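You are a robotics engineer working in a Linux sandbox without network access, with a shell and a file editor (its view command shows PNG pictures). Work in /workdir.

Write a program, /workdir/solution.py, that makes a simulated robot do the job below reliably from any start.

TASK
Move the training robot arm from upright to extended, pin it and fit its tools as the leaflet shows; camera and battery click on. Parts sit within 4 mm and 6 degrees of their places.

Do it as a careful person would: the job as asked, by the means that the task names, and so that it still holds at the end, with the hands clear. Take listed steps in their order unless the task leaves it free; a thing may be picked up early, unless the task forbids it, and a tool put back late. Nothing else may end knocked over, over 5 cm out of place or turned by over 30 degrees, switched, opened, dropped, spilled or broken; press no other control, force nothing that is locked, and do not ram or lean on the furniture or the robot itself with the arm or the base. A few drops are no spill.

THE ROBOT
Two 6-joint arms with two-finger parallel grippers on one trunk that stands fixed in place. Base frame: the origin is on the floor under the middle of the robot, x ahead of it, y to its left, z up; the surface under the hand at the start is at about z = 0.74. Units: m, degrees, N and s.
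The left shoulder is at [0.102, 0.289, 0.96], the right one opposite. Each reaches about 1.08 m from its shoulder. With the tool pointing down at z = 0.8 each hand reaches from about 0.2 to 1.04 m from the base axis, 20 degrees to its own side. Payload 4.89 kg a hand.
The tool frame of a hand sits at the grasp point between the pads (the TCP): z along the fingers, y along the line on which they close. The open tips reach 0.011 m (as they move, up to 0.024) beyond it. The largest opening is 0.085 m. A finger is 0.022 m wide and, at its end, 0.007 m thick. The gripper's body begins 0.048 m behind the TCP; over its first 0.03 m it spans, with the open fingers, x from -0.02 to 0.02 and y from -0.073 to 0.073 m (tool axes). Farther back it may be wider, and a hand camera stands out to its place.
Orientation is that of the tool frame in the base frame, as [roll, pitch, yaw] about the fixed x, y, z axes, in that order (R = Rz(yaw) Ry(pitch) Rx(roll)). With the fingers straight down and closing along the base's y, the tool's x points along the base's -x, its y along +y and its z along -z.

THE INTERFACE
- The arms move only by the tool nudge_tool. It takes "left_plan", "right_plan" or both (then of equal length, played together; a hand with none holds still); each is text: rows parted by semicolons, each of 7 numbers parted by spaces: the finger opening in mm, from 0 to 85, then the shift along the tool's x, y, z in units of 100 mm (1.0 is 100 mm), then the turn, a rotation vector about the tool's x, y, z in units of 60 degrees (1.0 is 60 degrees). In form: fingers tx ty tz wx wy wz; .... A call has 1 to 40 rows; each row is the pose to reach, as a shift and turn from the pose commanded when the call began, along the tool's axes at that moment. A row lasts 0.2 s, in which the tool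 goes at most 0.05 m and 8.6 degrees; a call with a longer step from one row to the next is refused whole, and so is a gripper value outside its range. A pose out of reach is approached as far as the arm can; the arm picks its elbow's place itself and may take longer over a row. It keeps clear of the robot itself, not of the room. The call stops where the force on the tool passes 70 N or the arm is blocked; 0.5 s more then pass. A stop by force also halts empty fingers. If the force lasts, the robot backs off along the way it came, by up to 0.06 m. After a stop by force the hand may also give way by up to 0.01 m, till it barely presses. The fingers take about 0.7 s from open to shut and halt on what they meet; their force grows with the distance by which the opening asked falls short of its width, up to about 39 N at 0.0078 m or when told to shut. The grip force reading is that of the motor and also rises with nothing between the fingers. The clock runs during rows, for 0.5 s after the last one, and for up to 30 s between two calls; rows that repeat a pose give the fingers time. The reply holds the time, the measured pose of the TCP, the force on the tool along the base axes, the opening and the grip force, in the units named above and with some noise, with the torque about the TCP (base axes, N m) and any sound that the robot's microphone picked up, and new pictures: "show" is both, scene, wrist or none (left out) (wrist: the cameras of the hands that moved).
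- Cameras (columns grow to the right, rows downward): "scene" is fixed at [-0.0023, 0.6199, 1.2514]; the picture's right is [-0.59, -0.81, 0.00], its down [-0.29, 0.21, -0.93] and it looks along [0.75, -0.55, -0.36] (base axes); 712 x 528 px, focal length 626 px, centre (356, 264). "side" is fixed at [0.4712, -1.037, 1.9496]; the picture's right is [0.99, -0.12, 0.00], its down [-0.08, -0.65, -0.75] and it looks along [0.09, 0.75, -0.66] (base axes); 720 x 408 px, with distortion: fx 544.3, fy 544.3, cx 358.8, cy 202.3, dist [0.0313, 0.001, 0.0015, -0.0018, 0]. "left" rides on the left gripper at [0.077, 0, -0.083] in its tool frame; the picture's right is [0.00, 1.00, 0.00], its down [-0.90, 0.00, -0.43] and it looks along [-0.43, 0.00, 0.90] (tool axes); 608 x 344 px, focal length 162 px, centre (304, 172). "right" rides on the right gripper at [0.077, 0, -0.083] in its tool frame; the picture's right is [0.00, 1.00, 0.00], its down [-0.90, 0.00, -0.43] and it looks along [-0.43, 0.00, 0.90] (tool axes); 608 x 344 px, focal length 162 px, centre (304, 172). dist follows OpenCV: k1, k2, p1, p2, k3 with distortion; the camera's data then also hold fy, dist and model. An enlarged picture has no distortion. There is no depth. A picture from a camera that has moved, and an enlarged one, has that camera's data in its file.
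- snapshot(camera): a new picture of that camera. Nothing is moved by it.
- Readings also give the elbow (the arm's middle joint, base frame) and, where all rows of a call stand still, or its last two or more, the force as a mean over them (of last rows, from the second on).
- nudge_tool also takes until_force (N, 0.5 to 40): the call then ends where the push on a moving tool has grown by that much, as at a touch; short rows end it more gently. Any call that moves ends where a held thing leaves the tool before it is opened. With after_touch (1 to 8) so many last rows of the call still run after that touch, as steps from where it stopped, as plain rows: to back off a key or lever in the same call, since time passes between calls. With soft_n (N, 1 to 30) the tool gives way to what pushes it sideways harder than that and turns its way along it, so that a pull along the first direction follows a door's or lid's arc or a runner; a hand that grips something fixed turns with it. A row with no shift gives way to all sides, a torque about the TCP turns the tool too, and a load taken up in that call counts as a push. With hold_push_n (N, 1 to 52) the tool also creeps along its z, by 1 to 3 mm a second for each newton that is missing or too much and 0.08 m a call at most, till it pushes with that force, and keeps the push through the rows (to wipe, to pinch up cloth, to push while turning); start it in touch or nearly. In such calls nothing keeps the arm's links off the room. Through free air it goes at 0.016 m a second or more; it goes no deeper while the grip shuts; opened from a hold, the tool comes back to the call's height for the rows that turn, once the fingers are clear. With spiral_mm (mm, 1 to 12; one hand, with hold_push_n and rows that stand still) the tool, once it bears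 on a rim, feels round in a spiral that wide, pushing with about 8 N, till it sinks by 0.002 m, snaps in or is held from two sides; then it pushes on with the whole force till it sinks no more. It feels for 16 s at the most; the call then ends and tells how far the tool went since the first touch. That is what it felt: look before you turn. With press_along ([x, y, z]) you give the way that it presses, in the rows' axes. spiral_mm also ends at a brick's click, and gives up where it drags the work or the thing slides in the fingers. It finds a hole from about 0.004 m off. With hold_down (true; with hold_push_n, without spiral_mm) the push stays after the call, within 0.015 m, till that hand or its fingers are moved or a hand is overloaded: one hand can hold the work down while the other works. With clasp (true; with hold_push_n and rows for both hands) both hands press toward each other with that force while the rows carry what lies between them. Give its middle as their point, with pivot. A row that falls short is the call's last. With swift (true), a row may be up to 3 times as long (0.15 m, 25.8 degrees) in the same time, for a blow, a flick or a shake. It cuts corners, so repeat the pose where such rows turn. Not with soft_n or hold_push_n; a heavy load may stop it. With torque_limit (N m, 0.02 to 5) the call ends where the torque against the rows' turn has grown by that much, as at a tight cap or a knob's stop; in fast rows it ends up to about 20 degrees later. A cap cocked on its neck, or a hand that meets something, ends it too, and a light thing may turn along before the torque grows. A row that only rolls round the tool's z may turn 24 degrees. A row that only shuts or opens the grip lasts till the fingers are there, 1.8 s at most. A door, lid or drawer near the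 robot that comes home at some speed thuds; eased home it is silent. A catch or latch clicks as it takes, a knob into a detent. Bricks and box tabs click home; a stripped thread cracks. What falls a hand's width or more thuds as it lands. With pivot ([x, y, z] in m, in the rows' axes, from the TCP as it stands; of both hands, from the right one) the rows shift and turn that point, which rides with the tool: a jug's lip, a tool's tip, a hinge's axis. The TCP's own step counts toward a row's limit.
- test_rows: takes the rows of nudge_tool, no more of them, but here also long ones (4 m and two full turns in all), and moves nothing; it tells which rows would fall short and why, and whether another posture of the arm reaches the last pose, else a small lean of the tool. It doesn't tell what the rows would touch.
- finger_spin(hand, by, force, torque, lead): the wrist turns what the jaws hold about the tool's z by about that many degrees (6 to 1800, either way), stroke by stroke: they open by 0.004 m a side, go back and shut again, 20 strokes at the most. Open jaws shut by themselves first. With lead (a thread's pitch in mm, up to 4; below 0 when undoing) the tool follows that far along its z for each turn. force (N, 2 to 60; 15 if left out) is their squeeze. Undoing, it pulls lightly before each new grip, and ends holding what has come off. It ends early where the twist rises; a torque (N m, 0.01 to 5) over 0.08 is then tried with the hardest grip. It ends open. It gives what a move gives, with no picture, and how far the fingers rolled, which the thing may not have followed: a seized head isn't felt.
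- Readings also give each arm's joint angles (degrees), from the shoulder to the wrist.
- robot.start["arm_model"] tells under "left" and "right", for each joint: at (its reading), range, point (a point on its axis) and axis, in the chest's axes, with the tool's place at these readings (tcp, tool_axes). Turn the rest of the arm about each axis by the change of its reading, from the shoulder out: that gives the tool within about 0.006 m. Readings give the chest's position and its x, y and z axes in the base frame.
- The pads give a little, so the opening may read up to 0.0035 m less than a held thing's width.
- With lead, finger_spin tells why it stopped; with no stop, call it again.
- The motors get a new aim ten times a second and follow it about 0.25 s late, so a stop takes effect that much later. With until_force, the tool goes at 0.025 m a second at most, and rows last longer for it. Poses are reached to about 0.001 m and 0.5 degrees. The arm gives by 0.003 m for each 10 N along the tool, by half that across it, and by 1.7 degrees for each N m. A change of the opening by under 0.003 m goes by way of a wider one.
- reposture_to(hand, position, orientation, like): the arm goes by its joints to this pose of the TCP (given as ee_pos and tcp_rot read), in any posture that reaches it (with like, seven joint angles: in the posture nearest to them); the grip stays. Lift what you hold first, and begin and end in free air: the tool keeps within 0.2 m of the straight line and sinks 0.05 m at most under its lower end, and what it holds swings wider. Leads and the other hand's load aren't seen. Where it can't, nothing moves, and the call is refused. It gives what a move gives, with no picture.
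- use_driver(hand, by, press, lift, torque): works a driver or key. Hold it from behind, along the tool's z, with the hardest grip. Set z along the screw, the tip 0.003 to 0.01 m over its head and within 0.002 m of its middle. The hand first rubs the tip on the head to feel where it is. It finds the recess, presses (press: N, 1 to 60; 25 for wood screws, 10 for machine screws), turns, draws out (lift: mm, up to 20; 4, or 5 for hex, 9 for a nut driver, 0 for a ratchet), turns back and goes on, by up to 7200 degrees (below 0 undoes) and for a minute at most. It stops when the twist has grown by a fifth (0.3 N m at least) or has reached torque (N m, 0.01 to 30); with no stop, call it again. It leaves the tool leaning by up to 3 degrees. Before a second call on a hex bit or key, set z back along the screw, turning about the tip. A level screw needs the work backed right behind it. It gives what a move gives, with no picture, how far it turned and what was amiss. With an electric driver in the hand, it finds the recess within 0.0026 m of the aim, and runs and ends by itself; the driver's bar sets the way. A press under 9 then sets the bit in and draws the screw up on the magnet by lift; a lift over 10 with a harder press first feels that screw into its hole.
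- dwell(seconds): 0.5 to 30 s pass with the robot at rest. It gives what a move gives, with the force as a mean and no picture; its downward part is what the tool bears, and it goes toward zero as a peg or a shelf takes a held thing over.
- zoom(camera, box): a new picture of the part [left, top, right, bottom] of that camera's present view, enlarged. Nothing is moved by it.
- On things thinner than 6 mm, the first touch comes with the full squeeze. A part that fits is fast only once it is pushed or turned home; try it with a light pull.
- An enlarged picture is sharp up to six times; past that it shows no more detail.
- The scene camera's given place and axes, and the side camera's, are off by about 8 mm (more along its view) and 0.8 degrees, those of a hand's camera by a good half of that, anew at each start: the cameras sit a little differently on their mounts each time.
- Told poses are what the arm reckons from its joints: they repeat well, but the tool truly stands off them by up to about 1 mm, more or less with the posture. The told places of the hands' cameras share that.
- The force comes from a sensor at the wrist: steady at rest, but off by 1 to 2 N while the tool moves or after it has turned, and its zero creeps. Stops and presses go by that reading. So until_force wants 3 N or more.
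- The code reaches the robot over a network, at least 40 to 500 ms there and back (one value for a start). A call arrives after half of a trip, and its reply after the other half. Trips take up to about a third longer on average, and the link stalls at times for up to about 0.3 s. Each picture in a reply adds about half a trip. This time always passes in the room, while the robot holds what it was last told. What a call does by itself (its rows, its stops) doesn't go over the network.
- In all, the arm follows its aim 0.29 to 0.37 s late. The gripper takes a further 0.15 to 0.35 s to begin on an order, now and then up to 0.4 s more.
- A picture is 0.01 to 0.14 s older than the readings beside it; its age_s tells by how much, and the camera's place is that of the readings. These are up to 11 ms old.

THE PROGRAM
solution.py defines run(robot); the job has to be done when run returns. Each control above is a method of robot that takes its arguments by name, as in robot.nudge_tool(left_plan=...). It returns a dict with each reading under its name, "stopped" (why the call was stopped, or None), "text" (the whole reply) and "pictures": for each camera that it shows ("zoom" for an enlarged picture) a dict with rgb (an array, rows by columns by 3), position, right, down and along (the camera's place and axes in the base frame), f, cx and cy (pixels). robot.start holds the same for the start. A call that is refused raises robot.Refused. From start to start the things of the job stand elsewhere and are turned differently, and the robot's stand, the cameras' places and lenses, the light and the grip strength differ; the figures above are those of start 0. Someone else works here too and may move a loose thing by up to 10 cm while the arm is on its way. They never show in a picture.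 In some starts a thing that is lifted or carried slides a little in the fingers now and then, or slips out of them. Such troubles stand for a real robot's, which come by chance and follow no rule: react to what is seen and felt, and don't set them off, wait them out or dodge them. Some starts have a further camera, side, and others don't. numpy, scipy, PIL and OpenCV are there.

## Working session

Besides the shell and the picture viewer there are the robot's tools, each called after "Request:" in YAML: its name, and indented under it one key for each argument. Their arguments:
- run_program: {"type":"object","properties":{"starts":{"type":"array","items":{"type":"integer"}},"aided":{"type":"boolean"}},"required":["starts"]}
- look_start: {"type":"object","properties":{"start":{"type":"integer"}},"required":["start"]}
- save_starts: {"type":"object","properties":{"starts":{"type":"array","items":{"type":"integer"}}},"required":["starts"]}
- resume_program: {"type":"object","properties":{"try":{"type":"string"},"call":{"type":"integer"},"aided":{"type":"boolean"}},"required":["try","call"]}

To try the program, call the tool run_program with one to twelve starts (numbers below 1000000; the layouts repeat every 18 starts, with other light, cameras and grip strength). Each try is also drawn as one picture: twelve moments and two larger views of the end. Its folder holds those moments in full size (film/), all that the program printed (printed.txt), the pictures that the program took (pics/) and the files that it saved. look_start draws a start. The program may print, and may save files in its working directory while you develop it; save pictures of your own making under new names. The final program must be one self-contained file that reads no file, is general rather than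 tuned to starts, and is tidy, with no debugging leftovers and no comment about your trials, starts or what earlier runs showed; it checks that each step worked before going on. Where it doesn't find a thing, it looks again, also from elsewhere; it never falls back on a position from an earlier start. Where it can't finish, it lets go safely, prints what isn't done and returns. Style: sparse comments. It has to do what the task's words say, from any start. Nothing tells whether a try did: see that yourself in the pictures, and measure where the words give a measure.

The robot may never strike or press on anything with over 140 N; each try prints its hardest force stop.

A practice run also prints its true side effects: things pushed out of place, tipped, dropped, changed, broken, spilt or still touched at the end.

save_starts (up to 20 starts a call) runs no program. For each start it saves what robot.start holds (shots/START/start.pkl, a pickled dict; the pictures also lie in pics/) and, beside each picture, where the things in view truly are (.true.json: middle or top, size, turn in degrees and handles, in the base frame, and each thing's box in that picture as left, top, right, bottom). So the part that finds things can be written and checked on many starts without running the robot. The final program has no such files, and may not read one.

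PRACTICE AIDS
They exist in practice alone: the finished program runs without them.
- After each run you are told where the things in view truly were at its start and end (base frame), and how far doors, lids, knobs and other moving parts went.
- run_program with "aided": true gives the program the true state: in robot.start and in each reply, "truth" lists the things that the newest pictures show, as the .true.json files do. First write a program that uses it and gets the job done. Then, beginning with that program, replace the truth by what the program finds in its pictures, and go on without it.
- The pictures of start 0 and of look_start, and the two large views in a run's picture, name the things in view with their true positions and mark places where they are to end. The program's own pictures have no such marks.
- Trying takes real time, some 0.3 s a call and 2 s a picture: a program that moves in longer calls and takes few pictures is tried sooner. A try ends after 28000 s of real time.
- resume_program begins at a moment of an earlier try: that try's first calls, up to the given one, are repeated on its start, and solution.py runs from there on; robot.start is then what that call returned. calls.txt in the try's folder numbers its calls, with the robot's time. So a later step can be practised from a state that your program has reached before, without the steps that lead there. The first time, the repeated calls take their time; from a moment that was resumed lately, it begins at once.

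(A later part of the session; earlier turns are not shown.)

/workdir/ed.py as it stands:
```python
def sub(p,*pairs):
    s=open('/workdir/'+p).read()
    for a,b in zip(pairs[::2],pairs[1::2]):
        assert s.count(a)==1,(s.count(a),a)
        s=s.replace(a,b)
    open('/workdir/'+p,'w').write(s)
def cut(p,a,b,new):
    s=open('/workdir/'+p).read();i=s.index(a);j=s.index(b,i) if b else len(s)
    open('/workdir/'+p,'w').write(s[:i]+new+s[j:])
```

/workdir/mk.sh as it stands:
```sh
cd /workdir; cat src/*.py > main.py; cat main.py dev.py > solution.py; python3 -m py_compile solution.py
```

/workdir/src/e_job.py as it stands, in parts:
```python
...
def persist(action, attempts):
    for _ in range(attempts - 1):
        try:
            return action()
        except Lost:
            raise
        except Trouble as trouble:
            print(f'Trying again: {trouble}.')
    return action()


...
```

Request:
run_program:
  starts: [70,71,72,73,74,75,76,77,78,79,80,81]
  aided: false

```text
start 70: the program ran to its end; ended at 648 s after 268 calls; force stops 0; side effects: none; picture: runs/024_start70/film.png
truly, at the start (base frame, m): lock pin middle [0.647, 0.265, 0.774], turned -90.0 degrees; lock pin middle [0.647, 0.215, 0.774], turned -90.0 degrees; lock pin middle [0.647, 0.165, 0.774], turned -90.0 degrees; model nutrunner middle [0.825, -0.246, 0.816], turned -68.0 degrees; round battery middle [0.466, -0.269, 0.755], turned -145.0 degrees; vision camera middle [0.525, -0.12, 0.754], turned -142.0 degrees; wrist ring middle [0.66, 0.058, 1.095], turned to -0.0 degrees (shut 0.0, open 75.0); forearm middle [0.688, 0.051, 1.024], turned to -0.0 degrees (shut 0.0, open 55.0); upper arm middle [0.66, 0.05, 0.895], turned to -0.0 degrees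 (shut 0.0, open 50.0)
truly, at the end (base frame, m): lock pin middle [0.655, 0.068, 0.835], turned -90.0 degrees; lock pin middle [0.655, -0.056, 0.936], turned -90.0 degrees; lock pin middle [0.655, -0.18, 0.898], turned -90.0 degrees; model nutrunner middle [0.66, -0.235, 0.877], turned -65.0 degrees; round battery middle [0.66, -0.235, 0.961], turned -148.0 degrees; vision camera middle [0.688, -0.127, 0.937], turned -90.0 degrees
truly, parts that move: wrist ring turns from 0 (shut) to 75 (open) degrees: -0 at the start, -0 to 75 on the way, 75 at the end; forearm turns from 0 (shut) to 55 (open) degrees: -0 at the start, -0 to 55 on the way, 55 at the end; upper arm turns from 0 (shut) to 50 (open) degrees: -0 at the start, -0 to 50 on the way, 50 at the end
Trying again: the battery slipped out of the fingers.
The arm is extended and pinned, and its tools are fitted.

start 71: the program ran to its end; ended at 494 s after 234 calls; force stops 0; side effects: none; picture: runs/024_start71/film.png
truly, at the start (base frame, m): lock pin middle [0.747, 0.565, 0.774], turned -90.0 degrees; lock pin middle [0.747, 0.515, 0.774], turned -90.0 degrees; lock pin middle [0.747, 0.465, 0.774], turned -90.0 degrees; model nutrunner middle [0.659, 0.183, 0.816], turned -14.0 degrees; round battery middle [0.572, 0.018, 0.755], turned 121.0 degrees; vision camera middle [0.576, 0.572, 0.754], turned -178.0 degrees; wrist ring middle [0.76, 0.358, 1.095], turned to -0.0 degrees (shut 0.0, open 75.0); forearm middle [0.788, 0.351, 1.024], turned to -0.0 degrees (shut 0.0, open 55.0); upper arm middle [0.76, 0.35, 0.895], turned to -0.0 degrees (shut 0.0, open 50.0)
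truly, at the end (base frame, m): lock pin middle [0.755, 0.368, 0.835], turned -90.0 degrees; lock pin middle [0.755, 0.244, 0.936], turned -90.0 degrees; lock pin middle [0.755, 0.12, 0.898], turned -90.0 degrees; model nutrunner middle [0.76, 0.065, 0.877], turned -10.0 degrees; round battery middle [0.76, 0.065, 0.961], turned 127.0 degrees; vision camera middle [0.788, 0.173, 0.937], turned -90.0 degrees
truly, parts that move: wrist ring turns from 0 (shut) to 75 (open) degrees: -0 at the start, -0 to 75 on the way, 75 at the end; forearm turns from 0 (shut) to 55 (open) degrees: -0 at the start, -0 to 55 on the way, 55 at the end; upper arm turns from 0 (shut) to 50 (open) degrees: -0 at the start, -0 to 50 on the way, 50 at the end
Trying again: the battery isn't where it was.
The arm is extended and pinned, and its tools are fitted.

start 72: the program ran to its end; ended at 517 s after 235 calls; force stops 0; side effects: none; picture: runs/024_start72/film.png
truly, at the start (base frame, m): lock pin middle [0.697, 0.415, 0.774], turned -90.0 degrees; lock pin middle [0.697, 0.365, 0.774], turned -90.0 degrees; lock pin middle [0.697, 0.315, 0.774], turned -90.0 degrees; model nutrunner middle [0.602, -0.105, 0.816], turned -94.0 degrees; round battery middle [0.617, -0.036, 0.755], turned -22.0 degrees; vision camera middle [0.577, 0.131, 0.754], turned 169.0 degrees; wrist ring middle [0.71, 0.208, 1.095], turned to -0.0 degrees (shut 0.0, open 75.0); forearm middle [0.738, 0.201, 1.024], turned to -0.0 degrees (shut 0.0, open 55.0); upper arm middle [0.71, 0.2, 0.895], turned to -0.0 degrees (shut 0.0, open 50.0)
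truly, at the end (base frame, m): lock pin middle [0.705, 0.218, 0.835], turned -90.0 degrees; lock pin middle [0.705, 0.094, 0.936], turned -90.0 degrees; lock pin middle [0.705, -0.03, 0.898], turned -90.0 degrees; model nutrunner middle [0.71, -0.085, 0.877], turned -100.0 degrees; round battery middle [0.71, -0.085, 0.961], turned 17.0 degrees; vision camera middle [0.738, 0.023, 0.937], turned -90.0 degrees
truly, parts that move: wrist ring turns from 0 (shut) to 75 (open) degrees: -0 at the start, -0 to 75 on the way, 75 at the end; forearm turns from 0 (shut) to 55 (open) degrees: -0 at the start, -0 to 55 on the way, 55 at the end; upper arm turns from 0 (shut) to 50 (open) degrees: -0 at the start, -0 to 50 on the way, 50 at the end
The arm is extended and pinned, and its tools are fitted.

start 73: the program ran to its end; ended at 545 s after 241 calls; force stops 0; side effects: none; picture: runs/024_start73/film.png
truly, at the start (base frame, m): lock pin middle [0.547, 0.365, 0.774], turned -90.0 degrees; lock pin middle [0.547, 0.315, 0.774], turned -90.0 degrees; lock pin middle [0.547, 0.265, 0.774], turned -90.0 degrees; model nutrunner middle [0.646, -0.342, 0.816], turned -164.0 degrees; round battery middle [0.398, 0.1, 0.755], turned -146.0 degrees; vision camera middle [0.46, -0.03, 0.754], turned 52.0 degrees; forearm middle [0.588, 0.151, 1.024], turned to -0.0 degrees (shut 0.0, open 55.0); wrist ring middle [0.56, 0.158, 1.095], turned to -0.0 degrees (shut 0.0, open 75.0); upper arm middle [0.56, 0.15, 0.895], turned to -0.0 degrees (shut 0.0, open 50.0)
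truly, at the end (base frame, m): lock pin middle [0.555, 0.168, 0.835], turned -90.0 degrees; lock pin middle [0.555, 0.044, 0.936], turned -90.0 degrees; lock pin middle [0.555, -0.08, 0.898], turned -90.0 degrees; model nutrunner middle [0.56, -0.135, 0.877], turned -167.0 degrees; round battery middle [0.56, -0.135, 0.961], turned -145.0 degrees; vision camera middle [0.588, -0.027, 0.937], turned -90.0 degrees
truly, parts that move: forearm turns from 0 (shut) to 55 (open) degrees: -0 at the start, -0 to 55 on the way, 55 at the end; wrist ring turns from 0 (shut) to 75 (open) degrees: -0 at the start, -0 to 75 on the way, 75 at the end; upper arm turns from 0 (shut) to 50 (open) degrees: -0 at the start, -0 to 50 on the way, 50 at the end
The arm is extended and pinned, and its tools are fitted.

start 74: the program ran to its end; ended at 521 s after 238 calls; force stops 0; side effects: none; picture: runs/024_start74/film.png
truly, at the start (base frame, m): lock pin middle [0.547, 0.215, 0.774], turned -90.0 degrees; lock pin middle [0.547, 0.165, 0.774], turned -90.0 degrees; lock pin middle [0.547, 0.115, 0.774], turned -90.0 degrees; model nutrunner middle [0.441, -0.306, 0.816], turned -153.0 degrees; round battery middle [0.347, -0.145, 0.755], turned 171.0 degrees; vision camera middle [0.374, 0.014, 0.754], turned -99.0 degrees; forearm middle [0.588, 0.001, 1.024], turned to -0.0 degrees (shut 0.0, open 55.0); wrist ring middle [0.56, 0.008, 1.095], turned to -0.0 degrees (shut 0.0, open 75.0); leaflet middle [0.751, 0.19, 0.873], turned -75.0 degrees; upper arm middle [0.56, 0.0, 0.895], turned to -0.0 degrees (shut 0.0, open 50.0)
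truly, at the end (base frame, m): lock pin middle [0.555, 0.018, 0.835], turned -90.0 degrees; lock pin middle [0.555, -0.106, 0.936], turned -90.0 degrees; lock pin middle [0.555, -0.23, 0.898], turned -90.0 degrees; model nutrunner middle [0.56, -0.285, 0.877], turned -160.0 degrees; round battery middle [0.56, -0.285, 0.961], turned 170.0 degrees; vision camera middle [0.588, -0.177, 0.937], turned -90.0 degrees
truly, parts that move: forearm turns from 0 (shut) to 55 (open) degrees: -0 at the start, -0 to 55 on the way, 55 at the end; wrist ring turns from 0 (shut) to 75 (open) degrees: -0 at the start, -0 to 75 on the way, 75 at the end; upper arm turns from 0 (shut) to 50 (open) degrees: -0 at the start, -0 to 50 on the way, 50 at the end
The arm is extended and pinned, and its tools are fitted.

start 75: the program ran to its end; ended at 517 s after 218 calls; force stops 0; side effects: none; picture: runs/024_start75/film.png
truly, at the start (base frame, m): lock pin middle [0.497, 0.165, 0.774], turned -90.0 degrees; lock pin middle [0.497, 0.115, 0.774], turned -90.0 degrees; lock pin middle [0.497, 0.065, 0.774], turned -90.0 degrees; model nutrunner middle [0.439, -0.203, 0.816], turned -65.0 degrees; round battery middle [0.35, -0.417, 0.755], turned 103.0 degrees; vision camera middle [0.308, -0.357, 0.754], turned -106.0 degrees; wrist ring middle [0.51, -0.042, 1.095], turned to -0.0 degrees (shut 0.0, open 75.0); forearm middle [0.538, -0.049, 1.024], turned to -0.0 degrees (shut 0.0, open 55.0); upper arm middle [0.51, -0.05, 0.895], turned to -0.0 degrees (shut 0.0, open 50.0); leaflet middle [0.732, 0.261, 0.873], turned -96.0 degrees; small clip box middle [0.815, -0.65, 0.764], turned -90.0 degrees; small clip bin middle [0.833, -0.65, 0.777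], turned -91.0 degrees
truly, at the end (base frame, m): lock pin middle [0.504, -0.032, 0.835], turned -90.0 degrees; lock pin middle [0.505, -0.155, 0.936], turned -90.0 degrees; lock pin middle [0.505, -0.28, 0.898], turned -90.0 degrees; model nutrunner middle [0.51, -0.335, 0.877], turned -66.0 degrees; round battery middle [0.51, -0.335, 0.961], turned 100.0 degrees; vision camera middle [0.538, -0.227, 0.937], turned -90.0 degrees
truly, parts that move: wrist ring turns from 0 (shut) to 75 (open) degrees: -0 at the start, -0 to 75 on the way, 75 at the end; forearm turns from 0 (shut) to 55 (open) degrees: -0 at the start, -0 to 55 on the way, 55 at the end; upper arm turns from 0 (shut) to 50 (open) degrees: -0 at the start, -0 to 50 on the way, 50 at the end
The arm is extended and pinned, and its tools are fitted.

start 76: the program ran to its end; ended at 474 s after 220 calls; force stops 0; side effects: none; picture: runs/024_start76/film.png
truly, at the start (base frame, m): lock pin middle [0.857, -0.27, 0.774], turned -135.0 degrees; lock pin middle [0.822, -0.305, 0.774], turned -135.0 degrees; lock pin middle [0.786, -0.341, 0.774], turned -135.0 degrees; model nutrunner middle [0.39, -0.738, 0.816], turned 66.0 degrees; round battery middle [0.666, -0.253, 0.755], turned 154.0 degrees; vision camera middle [0.51, -0.484, 0.754], turned 85.0 degrees; wrist ring middle [0.72, -0.425, 1.095], turned to -0.0 degrees (shut 0.0, open 75.0); forearm middle [0.735, -0.45, 1.024], turned to -0.0 degrees (shut 0.0, open 55.0); upper arm middle [0.714, -0.431, 0.895], turned to -0.0 degrees (shut 0.0, open 50.0)
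truly, at the end (base frame, m): lock pin middle [0.723, -0.415, 0.835], turned -135.0 degrees; lock pin middle [0.636, -0.502, 0.936], turned -135.0 degrees; lock pin middle [0.548, -0.59, 0.898], turned -135.0 degrees; model nutrunner middle [0.513, -0.633, 0.877], turned 70.0 degrees; round battery middle [0.513, -0.633, 0.961], turned 160.0 degrees; vision camera middle [0.609, -0.576, 0.937], turned -136.0 degrees; wrist ring middle [0.544, -0.602, 0.881], turned to 75.0 degrees (shut 0.0, open 75.0)
truly, parts that move: wrist ring turns from 0 (shut) to 75 (open) degrees: -0 at the start, -0 to 75 on the way, 75 at the end; forearm turns from 0 (shut) to 55 (open) degrees: -0 at the start, -0 to 55 on the way, 55 at the end; upper arm turns from 0 (shut) to 50 (open) degrees: -0 at the start, -0 to 50 on the way, 50 at the end
The arm is extended and pinned, and its tools are fitted.

start 77: the program ran to its end; ended at 511 s after 238 calls; force stops 0; side effects: none; picture: runs/024_start77/film.png
truly, at the start (base frame, m): lock pin middle [0.447, 0.265, 0.774], turned -90.0 degrees; lock pin middle [0.447, 0.215, 0.774], turned -90.0 degrees; lock pin middle [0.447, 0.165, 0.774], turned -90.0 degrees; model nutrunner middle [0.271, -0.234, 0.816], turned -50.0 degrees; round battery middle [0.24, -0.125, 0.755], turned -27.0 degrees; vision camera middle [0.29, 0.061, 0.754], turned -66.0 degrees; forearm middle [0.488, 0.051, 1.024], turned to -0.0 degrees (shut 0.0, open 55.0); wrist ring middle [0.46, 0.058, 1.095], turned to -0.0 degrees (shut 0.0, open 75.0); upper arm middle [0.46, 0.05, 0.895], turned to -0.0 degrees (shut 0.0, open 50.0); leaflet middle [0.805, 0.323, 0.873], turned -90.0 degrees
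truly, at the end (base frame, m): lock pin middle [0.455, 0.068, 0.835], turned -90.0 degrees; lock pin middle [0.455, -0.056, 0.936], turned -90.0 degrees; lock pin middle [0.455, -0.18, 0.898], turned -90.0 degrees; model nutrunner middle [0.46, -0.235, 0.877], turned -49.0 degrees; round battery middle [0.46, -0.235, 0.961], turned -27.0 degrees; vision camera middle [0.488, -0.127, 0.937], turned -90.0 degrees
truly, parts that move: forearm turns from 0 (shut) to 55 (open) degrees: -0 at the start, -0 to 55 on the way, 55 at the end; wrist ring turns from 0 (shut) to 75 (open) degrees: -0 at the start, -0 to 75 on the way, 75 at the end; upper arm turns from 0 (shut) to 50 (open) degrees: -0 at the start, -0 to 50 on the way, 50 at the end
The arm is extended and pinned, and its tools are fitted.

start 78: the program ran to its end; ended at 733 s after 317 calls; force stops 0; side effects: none; picture: runs/024_start78/film.png
truly, at the start (base frame, m): lock pin middle [0.747, 0.265, 0.774], turned -90.0 degrees; lock pin middle [0.747, 0.215, 0.774], turned -90.0 degrees; lock pin middle [0.747, 0.165, 0.774], turned -90.0 degrees; model nutrunner middle [0.576, -0.085, 0.816], turned 82.0 degrees; round battery middle [0.643, -0.282, 0.755], turned 89.0 degrees; vision camera middle [0.646, -0.178, 0.754], turned -122.0 degrees; wrist ring middle [0.76, 0.058, 1.095], turned to -0.0 degrees (shut 0.0, open 75.0); forearm middle [0.788, 0.051, 1.024], turned to -0.0 degrees (shut 0.0, open 55.0); upper arm middle [0.76, 0.05, 0.895], turned to -0.0 degrees (shut 0.0, open 50.0)
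truly, at the end (base frame, m): lock pin middle [0.755, 0.068, 0.835], turned -90.0 degrees; lock pin middle [0.755, -0.056, 0.936], turned -90.0 degrees; lock pin middle [0.754, -0.18, 0.898], turned -90.0 degrees; model nutrunner middle [0.76, -0.235, 0.877], turned 83.0 degrees; round battery middle [0.76, -0.235, 0.961], turned 90.0 degrees; vision camera middle [0.788, -0.127, 0.937], turned -90.0 degrees
truly, parts that move: wrist ring turns from 0 (shut) to 75 (open) degrees: -0 at the start, -0 to 75 on the way, 75 at the end; forearm turns from 0 (shut) to 55 (open) degrees: -0 at the start, -0 to 55 on the way, 55 at the end; upper arm turns from 0 (shut) to 50 (open) degrees: -0 at the start, -0 to 50 on the way, 50 at the end
Trying again: the camera isn't where it was.
The arm is extended and pinned, and its tools are fitted.

start 79: the program ran to its end; ended at 547 s after 236 calls; force stops 0; side effects: none; picture: runs/024_start79/film.png
truly, at the start (base frame, m): lock pin middle [0.447, 0.265, 0.774], turned -90.0 degrees; lock pin middle [0.447, 0.215, 0.774], turned -90.0 degrees; lock pin middle [0.447, 0.165, 0.774], turned -90.0 degrees; model nutrunner middle [0.357, -0.24, 0.816], turned -20.0 degrees; round battery middle [0.349, -0.11, 0.755], turned 170.0 degrees; vision camera middle [0.289, -0.018, 0.754], turned 28.0 degrees; forearm middle [0.488, 0.051, 1.024], turned to -0.0 degrees (shut 0.0, open 55.0); wrist ring middle [0.46, 0.058, 1.095], turned to -0.0 degrees (shut 0.0, open 75.0); upper arm middle [0.46, 0.05, 0.895], turned to -0.0 degrees (shut 0.0, open 50.0); leaflet middle [0.763, 0.23, 0.873], turned -86.0 degrees
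truly, at the end (base frame, m): lock pin middle [0.455, 0.068, 0.835], turned -90.0 degrees; lock pin middle [0.455, -0.056, 0.936], turned -90.0 degrees; lock pin middle [0.455, -0.18, 0.898], turned -90.0 degrees; model nutrunner middle [0.46, -0.235, 0.877], turned -13.0 degrees; round battery middle [0.46, -0.235, 0.961], turned 172.0 degrees; vision camera middle [0.488, -0.127, 0.937], turned -90.0 degrees
truly, parts that move: forearm turns from 0 (shut) to 55 (open) degrees: -0 at the start, -0 to 55 on the way, 55 at the end; wrist ring turns from 0 (shut) to 75 (open) degrees: -0 at the start, -0 to 75 on the way, 75 at the end; upper arm turns from 0 (shut) to 50 (open) degrees: -0 at the start, -0 to 50 on the way, 50 at the end
The arm is extended and pinned, and its tools are fitted.

start 80: the program ran to its end; ended at 547 s after 240 calls; force stops 0; side effects: none; picture: runs/024_start80/film.png
truly, at the start (base frame, m): lock pin middle [0.547, 0.365, 0.774], turned -90.0 degrees; lock pin middle [0.547, 0.315, 0.774], turned -90.0 degrees; lock pin middle [0.547, 0.265, 0.774], turned -90.0 degrees; model nutrunner middle [0.373, -0.071, 0.816], turned -58.0 degrees; round battery middle [0.625, -0.224, 0.755], turned 68.0 degrees; vision camera middle [0.404, 0.263, 0.754], turned 15.0 degrees; wrist ring middle [0.56, 0.158, 1.095], turned to -0.0 degrees (shut 0.0, open 75.0); forearm middle [0.588, 0.151, 1.024], turned to -0.0 degrees (shut 0.0, open 55.0); leaflet middle [0.744, 0.323, 0.873], turned -84.0 degrees; upper arm middle [0.56, 0.15, 0.895], turned to -0.0 degrees (shut 0.0, open 50.0)
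truly, at the end (base frame, m): lock pin middle [0.555, 0.168, 0.835], turned -90.0 degrees; lock pin middle [0.555, 0.044, 0.936], turned -90.0 degrees; lock pin middle [0.555, -0.08, 0.898], turned -90.0 degrees; model nutrunner middle [0.56, -0.135, 0.877], turned -53.0 degrees; round battery middle [0.56, -0.135, 0.961], turned 85.0 degrees; vision camera middle [0.588, -0.027, 0.937], turned -90.0 degrees
truly, parts that move: wrist ring turns from 0 (shut) to 75 (open) degrees: -0 at the start, -0 to 75 on the way, 75 at the end; forearm turns from 0 (shut) to 55 (open) degrees: -0 at the start, -0 to 55 on the way, 55 at the end; upper arm turns from 0 (shut) to 50 (open) degrees: -0 at the start, -0 to 50 on the way, 50 at the end
The arm is extended and pinned, and its tools are fitted.

start 81: the program ran to its end; ended at 532 s after 236 calls; force stops 0; side effects: none; picture: runs/024_start81/film.png
truly, at the start (base frame, m): lock pin middle [0.547, 0.265, 0.774], turned -90.0 degrees; lock pin middle [0.547, 0.215, 0.774], turned -90.0 degrees; lock pin middle [0.547, 0.165, 0.774], turned -90.0 degrees; model nutrunner middle [0.558, -0.366, 0.816], turned -79.0 degrees; round battery middle [0.449, -0.011, 0.755], turned 108.0 degrees; vision camera middle [0.612, -0.358, 0.754], turned -91.0 degrees; wrist ring middle [0.56, 0.058, 1.095], turned to -0.0 degrees (shut 0.0, open 75.0); forearm middle [0.588, 0.051, 1.024], turned to -0.0 degrees (shut 0.0, open 55.0); upper arm middle [0.56, 0.05, 0.895], turned to -0.0 degrees (shut 0.0, open 50.0)
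truly, at the end (base frame, m): lock pin middle [0.555, 0.068, 0.835], turned -90.0 degrees; lock pin middle [0.555, -0.056, 0.936], turned -90.0 degrees; lock pin middle [0.555, -0.18, 0.898], turned -90.0 degrees; model nutrunner middle [0.56, -0.235, 0.877], turned -85.0 degrees; round battery middle [0.56, -0.235, 0.961], turned 107.0 degrees; vision camera middle [0.588, -0.127, 0.937], turned -90.0 degrees
truly, parts that move: wrist ring turns from 0 (shut) to 75 (open) degrees: -0 at the start, -0 to 75 on the way, 75 at the end; forearm turns from 0 (shut) to 55 (open) degrees: -0 at the start, -0 to 55 on the way, 55 at the end; upper arm turns from 0 (shut) to 50 (open) degrees: -0 at the start, -0 to 50 on the way, 50 at the end
The arm is extended and pinned, and its tools are fitted.
```

```bash
cd /workdir; python3 - <<'E'
from ed import *
sub('src/e_job.py',
"""    except Trouble as trouble:
        print(f"Stopped""","""    except (Trouble, robot.Refused) as trouble:
        print(f"Stopped""",
"""    except Trouble as trouble:
        print(f"The hands""","""    except (Trouble, robot.Refused) as trouble:
        print(f"The hands""")
E
sh mk.sh; cp main.py solution.py; cp main.py main_025.py; diff main_023.py solution.py; grep -n '#\|"""' solution.py | cut -c1-140; grep -n 'open(\|truth\|pickle\|print(' solution.py | cut -c1-140
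```

```text
1636c1636
<     except Trouble as trouble:
---
>     except (Trouble, robot.Refused) as trouble:
1640c1640
<     except Trouble as trouble:
---
>     except (Trouble, robot.Refused) as trouble:
1:"""Extends the training arm, pins its joints and fits camera, nutrunner and battery.
5:"""
23:    """A step didn't work."""
27:    """A part was looked for everywhere in vain."""
30:# ---------------------------------------------------------------- poses
73:    """The shortest turn from direction u to direction v, as a rotation vector."""
78:    """Fingers down, then tilted forward and turned about the vertical."""
82:# ---------------------------------------------------------------- shapes
85:    """A convex body, for drawing, hiding and keeping clear of."""
116:    """A round body about z, from pairs of height and radius."""
123:    """Index of the first solid on each ray (-1 for none), and its distance."""
152:        """For each solid, its distance from the nearest of the balls (x, y, z, radius)."""
169:# ---------------------------------------------------------------- the station
223:# The leaflet's frame lies in the middle of its lower edge.
231:# ---------------------------------------------------------------- the parts
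232:# A part's z axis points out of its seat. It goes in by the seat's entry, and from a depth of
233:# holds on it can be let go. A seat on a link is given for the extended arm.
264:        """Distance and turn between two poses of the part."""
323:# ---------------------------------------------------------------- the gripper
326:    """How far the fingertips stand beyond the TCP."""
332:    """What the gripper hides from its own camera."""
344:    """Balls that cover the gripper, its camera and a margin."""
356:# ---------------------------------------------------------------- seeing
363:    """The saturation of the pixels that have the colour's hue; less where they are very dark."""
370:    """What has been learnt about one camera: its colour cast and how it sits on its mount."""
397:        """Sets the camera's gains so that the bare table has its usual colour."""
439:        """How much of the colour lies around each point; 0 outside the picture."""
446:    """Yields for each solid its colour and the visible points of its outline, with normals."""
472:    """For each outline point, the pixel of the matching edge within reach, and if there is one."""
484:        # A glossy rim mirrors its surroundings, so the colour is also read a bit farther in.
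503:    """Moves solids till their outlines lie on the edges in the pictures.
507:    """
546:    """The piece of a picture around a point, to hold poses of a part against."""
564:        """Overlap of drawn and seen colours, and for each the pixel offset between the two."""
580:        """The pose slid level onto what is seen, with the overlap as its quality."""
595:    """Middle and area of the patches of these colours that the known things don't account for."""
609:    """A rough pose of the upright model, from its three orange hubs, the label and the pins."""
629:    """The pose of the leaflet in the station frame, from its white sheet."""
648:# ---------------------------------------------------------------- moving
658:    """The kinematics of one of the robot's arms, with the elbow up."""
673:        """Leeway is the least angle left to a joint's end or a singular posture."""
702:        """Bearing, reach, height, tilt about x and y, and the yaw as the wrist is wound."""
717:        """Poses through the corners, given as coordinates, slowing down at each."""
730:    """Poses on the straight way from a to b, without a."""
775:        """The gripper and its load, in the tool frame."""
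780:        """One call to the robot. Tells whether it was stopped."""
812:        """Moves till the tool meets that force. Tells whether it did."""
837:        """The tool pose from which the camera looks at the point, slanting from the vertical."""
843:# ---------------------------------------------------------------- the workplace
854:    """What is known of the things on the table, and the free ways between them."""
862:        """The station frame, moved along with the link that bears the seat."""
872:        """Sets the station's pose and the joints' angles; the seated parts go along."""
902:        """The height of the table or the base plate under a point; None off the table."""
913:        """What a hand has to keep clear of. The idle hand starts once the busy one is parked."""
923:        """How far each obstacle stays from hand and arm in these poses, and the arm's leeway."""
929:        """The poses up and across to a place over the goal, and those down to it."""
965:        """The best way to take or leave a part at a place; tool is the hand's pose on it."""
994:        """The best way to take a part such that it can be put in the seat."""
1017:        """The way to take a part, if the hand can get to it and on with it to the seat."""
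1031:        """Seats on the open table, for these ways of resting."""
1046:        """Things and seats that get a part nearer to its home, the most direct first."""
1065:        """Poses in which the part could be, wholly or partly, in its rack or its home."""
1077:        """For each way of resting, the poses that best match what is seen at that pixel."""
1096:        """Rough poses of what looks like the loose part in a picture, the best match first."""
1106:        """Batches of rough poses, the likeliest first. Glare and shadows can put them well off."""
1117:# ---------------------------------------------------------------- the job
1119:# The shut fingertips push a spot of each link round, from a little before it to past its stop.
1124:# Directions to look from, as yaw and slant.
1129:# Where a seat is felt for, along and across the line on which the fingers close.
1165:        """The name of each step, what it does and how often that may be tried."""
1176:    # ------------------------------------------------------------ getting about
1198:        """Brings the hand's camera to a free place near the one asked for."""
1225:    # ------------------------------------------------------------ the training arm
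1259:        """Fits the station's pose and the mount of the hand's camera to views from all round."""
1274:        """Fits a joint's angle to a view. Gives the station's pose as that link shows it."""
1291:        """Measures a joint's angle, trying the angles nearest to the expected one first."""
1303:        """Even pinned joints have some play, so they are measured after each touch."""
1360:    # ------------------------------------------------------------ finding the parts
1375:        # The hand stands a little off its told pose, differently in each view.
1387:        """Looks closely where the part is thought to be. Tells whether it is there."""
1416:        """Pictures from above the hand's place, then from all over the table."""
1442:        """Before the hand goes down among the parts: tells whether one of them has been moved."""
1461:    # ------------------------------------------------------------ fitting the parts
1506:        """Looks how the part lies in the fingers. Tells whether it has slid."""
1523:        """Brings the held part before a seat. Gives the tool pose at which it will be in."""
1537:        """Tells whether the held part went in far enough to be let go; if not, draws it back."""
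1572:        """Puts the held part back in its rack or on the table."""
1584:        """Puts a part in its home or, where that can't be done at once, takes a step toward it."""
941:        def in_the_open(pose, margin):
952:            start, end = in_the_open(hand.pose, margin), in_the_open(goal, margin)
1142:            print(f'Trying again: {trouble}.')
1635:        print('The arm is extended and pinned, and its tools are fitted.')
1637:        print(f"Stopped: {trouble}. Not done: {'; '.join(step[0] for step in steps)}.")
1641:        print(f"The hands aren't clear: {trouble}.")
```

Request:
run_program:
  starts: [1000,2081,3162,4243,5324,6405,7486,8567,9648,10729,11810,12891]
  aided: false

```text
start 1000: the program ran to its end; ended at 510 s after 221 calls; force stops 0; side effects: none; picture: runs/025_start1000/film.png
truly, at the start (base frame, m): lock pin middle [0.647, 0.665, 0.774], turned -90.0 degrees; lock pin middle [0.647, 0.615, 0.774], turned -90.0 degrees; lock pin middle [0.647, 0.565, 0.774], turned -90.0 degrees; model nutrunner middle [0.536, 0.291, 0.816], turned 132.0 degrees; round battery middle [0.658, -0.051, 0.755], turned -98.0 degrees; vision camera middle [0.536, 0.601, 0.754], turned -134.0 degrees; wrist ring middle [0.66, 0.458, 1.095], turned to -0.0 degrees (shut 0.0, open 75.0); forearm middle [0.688, 0.451, 1.024], turned to -0.0 degrees (shut 0.0, open 55.0); upper arm middle [0.66, 0.45, 0.895], turned to -0.0 degrees (shut 0.0, open 50.0)
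truly, at the end (base frame, m): lock pin middle [0.655, 0.468, 0.835], turned -90.0 degrees; lock pin middle [0.655, 0.344, 0.936], turned -90.0 degrees; lock pin middle [0.655, 0.22, 0.898], turned -90.0 degrees; model nutrunner middle [0.66, 0.165, 0.877], turned 127.0 degrees; round battery middle [0.66, 0.165, 0.961], turned -112.0 degrees; vision camera middle [0.688, 0.273, 0.937], turned -91.0 degrees
truly, parts that move: wrist ring turns from 0 (shut) to 75 (open) degrees: -0 at the start, -0 to 75 on the way, 75 at the end; forearm turns from 0 (shut) to 55 (open) degrees: -0 at the start, -0 to 55 on the way, 55 at the end; upper arm turns from 0 (shut) to 50 (open) degrees: -0 at the start, -0 to 50 on the way, 50 at the end
The arm is extended and pinned, and its tools are fitted.

start 2081: the program ran to its end; ended at 669 s after 259 calls; force stops 0; side effects: none; picture: runs/025_start2081/film.png
truly, at the start (base frame, m): lock pin middle [0.647, 0.365, 0.774], turned -90.0 degrees; lock pin middle [0.647, 0.315, 0.774], turned -90.0 degrees; lock pin middle [0.647, 0.265, 0.774], turned -90.0 degrees; model nutrunner middle [0.679, -0.2, 0.816], turned 124.0 degrees; round battery middle [0.726, -0.276, 0.755], turned 19.0 degrees; vision camera middle [0.557, -0.014, 0.754], turned 27.0 degrees; wrist ring middle [0.66, 0.158, 1.095], turned to -0.0 degrees (shut 0.0, open 75.0); forearm middle [0.688, 0.151, 1.024], turned to -0.0 degrees (shut 0.0, open 55.0); upper arm middle [0.66, 0.15, 0.895], turned to -0.0 degrees (shut 0.0, open 50.0)
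truly, at the end (base frame, m): lock pin middle [0.655, 0.168, 0.835], turned -90.0 degrees; lock pin middle [0.655, 0.044, 0.936], turned -90.0 degrees; lock pin middle [0.655, -0.08, 0.898], turned -90.0 degrees; model nutrunner middle [0.66, -0.135, 0.877], turned 127.0 degrees; round battery middle [0.66, -0.135, 0.961], turned 22.0 degrees; vision camera middle [0.688, -0.027, 0.937], turned -90.0 degrees
truly, parts that move: wrist ring turns from 0 (shut) to 75 (open) degrees: -0 at the start, -0 to 75 on the way, 75 at the end; forearm turns from 0 (shut) to 55 (open) degrees: -0 at the start, -0 to 55 on the way, 55 at the end; upper arm turns from 0 (shut) to 50 (open) degrees: -0 at the start, -0 to 50 on the way, 50 at the end
The arm is extended and pinned, and its tools are fitted.

start 3162: the program ran to its end; ended at 622 s after 274 calls; force stops 0; side effects: none; picture: runs/025_start3162/film.png
truly, at the start (base frame, m): lock pin middle [0.647, 0.265, 0.774], turned -90.0 degrees; lock pin middle [0.647, 0.215, 0.774], turned -90.0 degrees; lock pin middle [0.647, 0.165, 0.774], turned -90.0 degrees; model nutrunner middle [0.482, -0.185, 0.816], turned 152.0 degrees; round battery middle [0.575, -0.234, 0.755], turned -59.0 degrees; vision camera middle [0.721, 0.155, 0.754], turned -114.0 degrees; wrist ring middle [0.66, 0.058, 1.095], turned to -0.0 degrees (shut 0.0, open 75.0); forearm middle [0.688, 0.051, 1.024], turned to -0.0 degrees (shut 0.0, open 55.0); upper arm middle [0.66, 0.05, 0.895], turned to -0.0 degrees (shut 0.0, open 50.0); leaflet middle [0.899, 0.279, 0.873], turned -77.0 degrees
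truly, at the end (base frame, m): lock pin middle [0.655, 0.068, 0.835], turned -90.0 degrees; lock pin middle [0.655, -0.056, 0.936], turned -90.0 degrees; lock pin middle [0.655, -0.18, 0.898], turned -90.0 degrees; model nutrunner middle [0.66, -0.235, 0.877], turned 153.0 degrees; round battery middle [0.66, -0.234, 0.961], turned -54.0 degrees; vision camera middle [0.688, -0.127, 0.937], turned -91.0 degrees
truly, parts that move: wrist ring turns from 0 (shut) to 75 (open) degrees: -0 at the start, -0 to 75 on the way, 75 at the end; forearm turns from 0 (shut) to 55 (open) degrees: -0 at the start, -0 to 55 on the way, 55 at the end; upper arm turns from 0 (shut) to 50 (open) degrees: -0 at the start, -0 to 50 on the way, 50 at the end
The arm is extended and pinned, and its tools are fitted.

start 4243: the program ran to its end; ended at 546 s after 242 calls; force stops 0; side effects: none; picture: runs/025_start4243/film.png
truly, at the start (base frame, m): lock pin middle [0.747, 0.165, 0.774], turned -90.0 degrees; lock pin middle [0.747, 0.115, 0.774], turned -90.0 degrees; lock pin middle [0.747, 0.065, 0.774], turned -90.0 degrees; model nutrunner middle [0.573, -0.361, 0.816], turned 140.0 degrees; round battery middle [0.608, -0.104, 0.755], turned -99.0 degrees; vision camera middle [0.637, -0.036, 0.754], turned 8.0 degrees; wrist ring middle [0.76, -0.042, 1.095], turned to -0.0 degrees (shut 0.0, open 75.0); forearm middle [0.788, -0.049, 1.024], turned to -0.0 degrees (shut 0.0, open 55.0); upper arm middle [0.76, -0.05, 0.895], turned to -0.0 degrees (shut 0.0, open 50.0)
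truly, at the end (base frame, m): lock pin middle [0.754, -0.032, 0.835], turned -90.0 degrees; lock pin middle [0.755, -0.156, 0.936], turned -90.0 degrees; lock pin middle [0.755, -0.28, 0.898], turned -90.0 degrees; model nutrunner middle [0.76, -0.335, 0.877], turned 137.0 degrees; round battery middle [0.76, -0.335, 0.961], turned -92.0 degrees; vision camera middle [0.788, -0.227, 0.937], turned -90.0 degrees
truly, parts that move: wrist ring turns from 0 (shut) to 75 (open) degrees: -0 at the start, -0 to 75 on the way, 75 at the end; forearm turns from 0 (shut) to 55 (open) degrees: -0 at the start, -0 to 55 on the way, 55 at the end; upper arm turns from 0 (shut) to 50 (open) degrees: -0 at the start, -0 to 50 on the way, 50 at the end
The arm is extended and pinned, and its tools are fitted.

start 5324: the program ran to its end; ended at 528 s after 219 calls; force stops 0; side effects: none; picture: runs/025_start5324/film.png
truly, at the start (base frame, m): lock pin middle [0.697, 0.615, 0.774], turned -90.0 degrees; lock pin middle [0.697, 0.565, 0.774], turned -90.0 degrees; lock pin middle [0.697, 0.515, 0.774], turned -90.0 degrees; model nutrunner middle [0.558, 0.019, 0.816], turned 10.0 degrees; round battery middle [0.598, 0.072, 0.755], turned -171.0 degrees; vision camera middle [0.525, 0.096, 0.754], turned -134.0 degrees; wrist ring middle [0.71, 0.408, 1.095], turned to -0.0 degrees (shut 0.0, open 75.0); forearm middle [0.738, 0.401, 1.024], turned to -0.0 degrees (shut 0.0, open 55.0); upper arm middle [0.71, 0.4, 0.895], turned to -0.0 degrees (shut 0.0, open 50.0)
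truly, at the end (base frame, m): lock pin middle [0.705, 0.418, 0.835], turned -90.0 degrees; lock pin middle [0.705, 0.294, 0.936], turned -90.0 degrees; lock pin middle [0.705, 0.17, 0.898], turned -90.0 degrees; model nutrunner middle [0.71, 0.115, 0.877], turned 3.0 degrees; round battery middle [0.71, 0.115, 0.961], turned -169.0 degrees; vision camera middle [0.738, 0.223, 0.937], turned -90.0 degrees
truly, parts that move: wrist ring turns from 0 (shut) to 75 (open) degrees: -0 at the start, -0 to 75 on the way, 75 at the end; forearm turns from 0 (shut) to 55 (open) degrees: -0 at the start, -0 to 55 on the way, 55 at the end; upper arm turns from 0 (shut) to 50 (open) degrees: -0 at the start, -0 to 50 on the way, 50 at the end
The arm is extended and pinned, and its tools are fitted.

start 6405: the program ran to its end; ended at 595 s after 248 calls; force stops 0; side effects: none; picture: runs/025_start6405/film.png
truly, at the start (base frame, m): lock pin middle [0.447, 0.265, 0.774], turned -90.0 degrees; lock pin middle [0.447, 0.215, 0.774], turned -90.0 degrees; lock pin middle [0.447, 0.165, 0.774], turned -90.0 degrees; model nutrunner middle [0.348, -0.023, 0.816], turned 63.0 degrees; round battery middle [0.276, 0.018, 0.755], turned -110.0 degrees; vision camera middle [0.301, -0.23, 0.754], turned -11.0 degrees; forearm middle [0.488, 0.051, 1.024], turned to -0.0 degrees (shut 0.0, open 55.0); wrist ring middle [0.46, 0.058, 1.095], turned to -0.0 degrees (shut 0.0, open 75.0); upper arm middle [0.46, 0.05, 0.895], turned to -0.0 degrees (shut 0.0, open 50.0); leaflet middle [0.684, 0.332, 0.873], turned -106.0 degrees
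truly, at the end (base frame, m): lock pin middle [0.455, 0.068, 0.835], turned -90.0 degrees; lock pin middle [0.455, -0.055, 0.936], turned -90.0 degrees; lock pin middle [0.455, -0.18, 0.898], turned -90.0 degrees; model nutrunner middle [0.46, -0.235, 0.877], turned 62.0 degrees; round battery middle [0.46, -0.235, 0.961], turned -115.0 degrees; vision camera middle [0.488, -0.127, 0.937], turned -90.0 degrees
truly, parts that move: forearm turns from 0 (shut) to 55 (open) degrees: -0 at the start, -0 to 55 on the way, 55 at the end; wrist ring turns from 0 (shut) to 75 (open) degrees: -0 at the start, -0 to 75 on the way, 75 at the end; upper arm turns from 0 (shut) to 50 (open) degrees: -0 at the start, -0 to 50 on the way, 50 at the end
The arm is extended and pinned, and its tools are fitted.

start 7486: the program ran to its end; ended at 552 s after 240 calls; force stops 0; side effects: none; picture: runs/025_start7486/film.png
truly, at the start (base frame, m): lock pin middle [0.647, 0.265, 0.774], turned -90.0 degrees; lock pin middle [0.647, 0.215, 0.774], turned -90.0 degrees; lock pin middle [0.647, 0.165, 0.774], turned -90.0 degrees; model nutrunner middle [0.825, -0.246, 0.816], turned -68.0 degrees; round battery middle [0.466, -0.269, 0.755], turned -145.0 degrees; vision camera middle [0.525, -0.12, 0.754], turned -142.0 degrees; wrist ring middle [0.66, 0.058, 1.095], turned to -0.0 degrees (shut 0.0, open 75.0); forearm middle [0.688, 0.051, 1.024], turned to -0.0 degrees (shut 0.0, open 55.0); upper arm middle [0.66, 0.05, 0.895], turned to -0.0 degrees (shut 0.0, open 50.0); leaflet middle [0.931, 0.356, 0.873], turned -97.0 degrees
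truly, at the end (base frame, m): lock pin middle [0.655, 0.068, 0.835], turned -90.0 degrees; lock pin middle [0.655, -0.056, 0.936], turned -90.0 degrees; lock pin middle [0.655, -0.18, 0.898], turned -90.0 degrees; model nutrunner middle [0.66, -0.235, 0.877], turned -69.0 degrees; round battery middle [0.66, -0.235, 0.961], turned -145.0 degrees; vision camera middle [0.688, -0.127, 0.937], turned -90.0 degrees
truly, parts that move: wrist ring turns from 0 (shut) to 75 (open) degrees: -0 at the start, -0 to 75 on the way, 75 at the end; forearm turns from 0 (shut) to 55 (open) degrees: -0 at the start, -0 to 55 on the way, 55 at the end; upper arm turns from 0 (shut) to 50 (open) degrees: -0 at the start, -0 to 50 on the way, 50 at the end
The arm is extended and pinned, and its tools are fitted.

start 8567: the program ran to its end; ended at 449 s after 222 calls; force stops 0; side effects: none; picture: runs/025_start8567/film.png
truly, at the start (base frame, m): lock pin middle [0.747, 0.565, 0.774], turned -90.0 degrees; lock pin middle [0.747, 0.515, 0.774], turned -90.0 degrees; lock pin middle [0.747, 0.465, 0.774], turned -90.0 degrees; model nutrunner middle [0.659, 0.183, 0.816], turned -14.0 degrees; round battery middle [0.572, 0.018, 0.755], turned 121.0 degrees; vision camera middle [0.576, 0.572, 0.754], turned -178.0 degrees; wrist ring middle [0.76, 0.358, 1.095], turned to -0.0 degrees (shut 0.0, open 75.0); forearm middle [0.788, 0.351, 1.024], turned to -0.0 degrees (shut 0.0, open 55.0); upper arm middle [0.76, 0.35, 0.895], turned to -0.0 degrees (shut 0.0, open 50.0)
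truly, at the end (base frame, m): lock pin middle [0.755, 0.368, 0.835], turned -90.0 degrees; lock pin middle [0.755, 0.244, 0.936], turned -90.0 degrees; lock pin middle [0.754, 0.12, 0.898], turned -90.0 degrees; model nutrunner middle [0.76, 0.065, 0.877], turned -11.0 degrees; round battery middle [0.76, 0.065, 0.961], turned 121.0 degrees; vision camera middle [0.788, 0.173, 0.937], turned -90.0 degrees
truly, parts that move: wrist ring turns from 0 (shut) to 75 (open) degrees: -0 at the start, -0 to 75 on the way, 75 at the end; forearm turns from 0 (shut) to 55 (open) degrees: -0 at the start, -0 to 55 on the way, 55 at the end; upper arm turns from 0 (shut) to 50 (open) degrees: -0 at the start, -0 to 50 on the way, 50 at the end
The arm is extended and pinned, and its tools are fitted.

start 9648: the program ran to its end; ended at 506 s after 234 calls; force stops 0; side effects: none; picture: runs/025_start9648/film.png
truly, at the start (base frame, m): lock pin middle [0.697, 0.415, 0.774], turned -90.0 degrees; lock pin middle [0.697, 0.365, 0.774], turned -90.0 degrees; lock pin middle [0.697, 0.315, 0.774], turned -90.0 degrees; model nutrunner middle [0.602, -0.105, 0.816], turned -94.0 degrees; round battery middle [0.617, -0.036, 0.755], turned -22.0 degrees; vision camera middle [0.577, 0.131, 0.754], turned 169.0 degrees; wrist ring middle [0.71, 0.208, 1.095], turned to -0.0 degrees (shut 0.0, open 75.0); forearm middle [0.738, 0.201, 1.024], turned to -0.0 degrees (shut 0.0, open 55.0); upper arm middle [0.71, 0.2, 0.895], turned to -0.0 degrees (shut 0.0, open 50.0); leaflet middle [0.944, 0.361, 0.873], turned -75.0 degrees
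truly, at the end (base frame, m): lock pin middle [0.705, 0.218, 0.835], turned -90.0 degrees; lock pin middle [0.705, 0.095, 0.936], turned -90.0 degrees; lock pin middle [0.705, -0.03, 0.898], turned -90.0 degrees; model nutrunner middle [0.71, -0.085, 0.877], turned -100.0 degrees; round battery middle [0.71, -0.085, 0.961], turned 18.0 degrees; vision camera middle [0.738, 0.023, 0.937], turned -90.0 degrees
truly, parts that move: wrist ring turns from 0 (shut) to 75 (open) degrees: -0 at the start, -0 to 75 on the way, 75 at the end; forearm turns from 0 (shut) to 55 (open) degrees: -0 at the start, -0 to 55 on the way, 55 at the end; upper arm turns from 0 (shut) to 50 (open) degrees: -0 at the start, -0 to 50 on the way, 50 at the end
The arm is extended and pinned, and its tools are fitted.

start 10729: the program ran to its end; ended at 528 s after 235 calls; force stops 0; side effects: none; picture: runs/025_start10729/film.png
truly, at the start (base frame, m): lock pin middle [0.547, 0.365, 0.774], turned -90.0 degrees; lock pin middle [0.547, 0.315, 0.774], turned -90.0 degrees; lock pin middle [0.547, 0.265, 0.774], turned -90.0 degrees; model nutrunner middle [0.646, -0.342, 0.816], turned -164.0 degrees; round battery middle [0.398, 0.1, 0.755], turned -146.0 degrees; vision camera middle [0.46, -0.03, 0.754], turned 52.0 degrees; forearm middle [0.588, 0.151, 1.024], turned to -0.0 degrees (shut 0.0, open 55.0); wrist ring middle [0.56, 0.158, 1.095], turned to -0.0 degrees (shut 0.0, open 75.0); upper arm middle [0.56, 0.15, 0.895], turned to -0.0 degrees (shut 0.0, open 50.0); leaflet middle [0.874, 0.401, 0.873], turned -99.0 degrees
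truly, at the end (base frame, m): lock pin middle [0.555, 0.168, 0.835], turned -90.0 degrees; lock pin middle [0.555, 0.044, 0.936], turned -90.0 degrees; lock pin middle [0.555, -0.08, 0.898], turned -90.0 degrees; model nutrunner middle [0.56, -0.135, 0.877], turned -165.0 degrees; round battery middle [0.56, -0.135, 0.961], turned -146.0 degrees; vision camera middle [0.588, -0.027, 0.937], turned -90.0 degrees
truly, parts that move: forearm turns from 0 (shut) to 55 (open) degrees: -0 at the start, -0 to 55 on the way, 55 at the end; wrist ring turns from 0 (shut) to 75 (open) degrees: -0 at the start, -0 to 75 on the way, 75 at the end; upper arm turns from 0 (shut) to 50 (open) degrees: -0 at the start, -0 to 50 on the way, 50 at the end
The arm is extended and pinned, and its tools are fitted.

start 11810: the program ran to its end; ended at 595 s after 275 calls; force stops 0; side effects: none; picture: runs/025_start11810/film.png
truly, at the start (base frame, m): lock pin middle [0.547, 0.215, 0.774], turned -90.0 degrees; lock pin middle [0.547, 0.165, 0.774], turned -90.0 degrees; lock pin middle [0.547, 0.115, 0.774], turned -90.0 degrees; model nutrunner middle [0.441, -0.306, 0.816], turned -153.0 degrees; round battery middle [0.347, -0.145, 0.755], turned 171.0 degrees; vision camera middle [0.374, 0.014, 0.754], turned -99.0 degrees; wrist ring middle [0.56, 0.008, 1.095], turned to -0.0 degrees (shut 0.0, open 75.0); forearm middle [0.588, 0.001, 1.024], turned to -0.0 degrees (shut 0.0, open 55.0); upper arm middle [0.56, 0.0, 0.895], turned to -0.0 degrees (shut 0.0, open 50.0); leaflet middle [0.751, 0.19, 0.873], turned -75.0 degrees
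truly, at the end (base frame, m): lock pin middle [0.555, 0.018, 0.835], turned -90.0 degrees; lock pin middle [0.555, -0.106, 0.936], turned -90.0 degrees; lock pin middle [0.555, -0.23, 0.898], turned -90.0 degrees; model nutrunner middle [0.56, -0.285, 0.877], turned -150.0 degrees; round battery middle [0.56, -0.285, 0.961], turned 177.0 degrees; vision camera middle [0.588, -0.177, 0.937], turned -90.0 degrees
truly, parts that move: wrist ring turns from 0 (shut) to 75 (open) degrees: -0 at the start, -0 to 75 on the way, 75 at the end; forearm turns from 0 (shut) to 55 (open) degrees: -0 at the start, -0 to 55 on the way, 55 at the end; upper arm turns from 0 (shut) to 50 (open) degrees: -0 at the start, -0 to 50 on the way, 50 at the end
Trying again: the camera isn't where it was.
The arm is extended and pinned, and its tools are fitted.

start 12891: the program ran to its end; ended at 510 s after 216 calls; force stops 0; side effects: none; picture: runs/025_start12891/film.png
truly, at the start (base frame, m): lock pin middle [0.497, 0.165, 0.774], turned -90.0 degrees; lock pin middle [0.497, 0.115, 0.774], turned -90.0 degrees; lock pin middle [0.497, 0.065, 0.774], turned -90.0 degrees; model nutrunner middle [0.439, -0.203, 0.816], turned -65.0 degrees; round battery middle [0.35, -0.417, 0.755], turned 103.0 degrees; vision camera middle [0.308, -0.357, 0.754], turned -106.0 degrees; wrist ring middle [0.51, -0.042, 1.095], turned to -0.0 degrees (shut 0.0, open 75.0); forearm middle [0.538, -0.049, 1.024], turned to -0.0 degrees (shut 0.0, open 55.0); upper arm middle [0.51, -0.05, 0.895], turned to -0.0 degrees (shut 0.0, open 50.0); leaflet middle [0.732, 0.261, 0.873], turned -96.0 degrees
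truly, at the end (base frame, m): lock pin middle [0.505, -0.032, 0.835], turned -90.0 degrees; lock pin middle [0.505, -0.155, 0.936], turned -90.0 degrees; lock pin middle [0.505, -0.28, 0.898], turned -90.0 degrees; model nutrunner middle [0.51, -0.335, 0.877], turned -68.0 degrees; round battery middle [0.51, -0.335, 0.961], turned 106.0 degrees; vision camera middle [0.538, -0.227, 0.937], turned -90.0 degrees
truly, parts that move: wrist ring turns from 0 (shut) to 75 (open) degrees: -0 at the start, -0 to 75 on the way, 75 at the end; forearm turns from 0 (shut) to 55 (open) degrees: -0 at the start, -0 to 55 on the way, 55 at the end; upper arm turns from 0 (shut) to 50 (open) degrees: -0 at the start, -0 to 50 on the way, 50 at the end
The arm is extended and pinned, and its tools are fitted.
```

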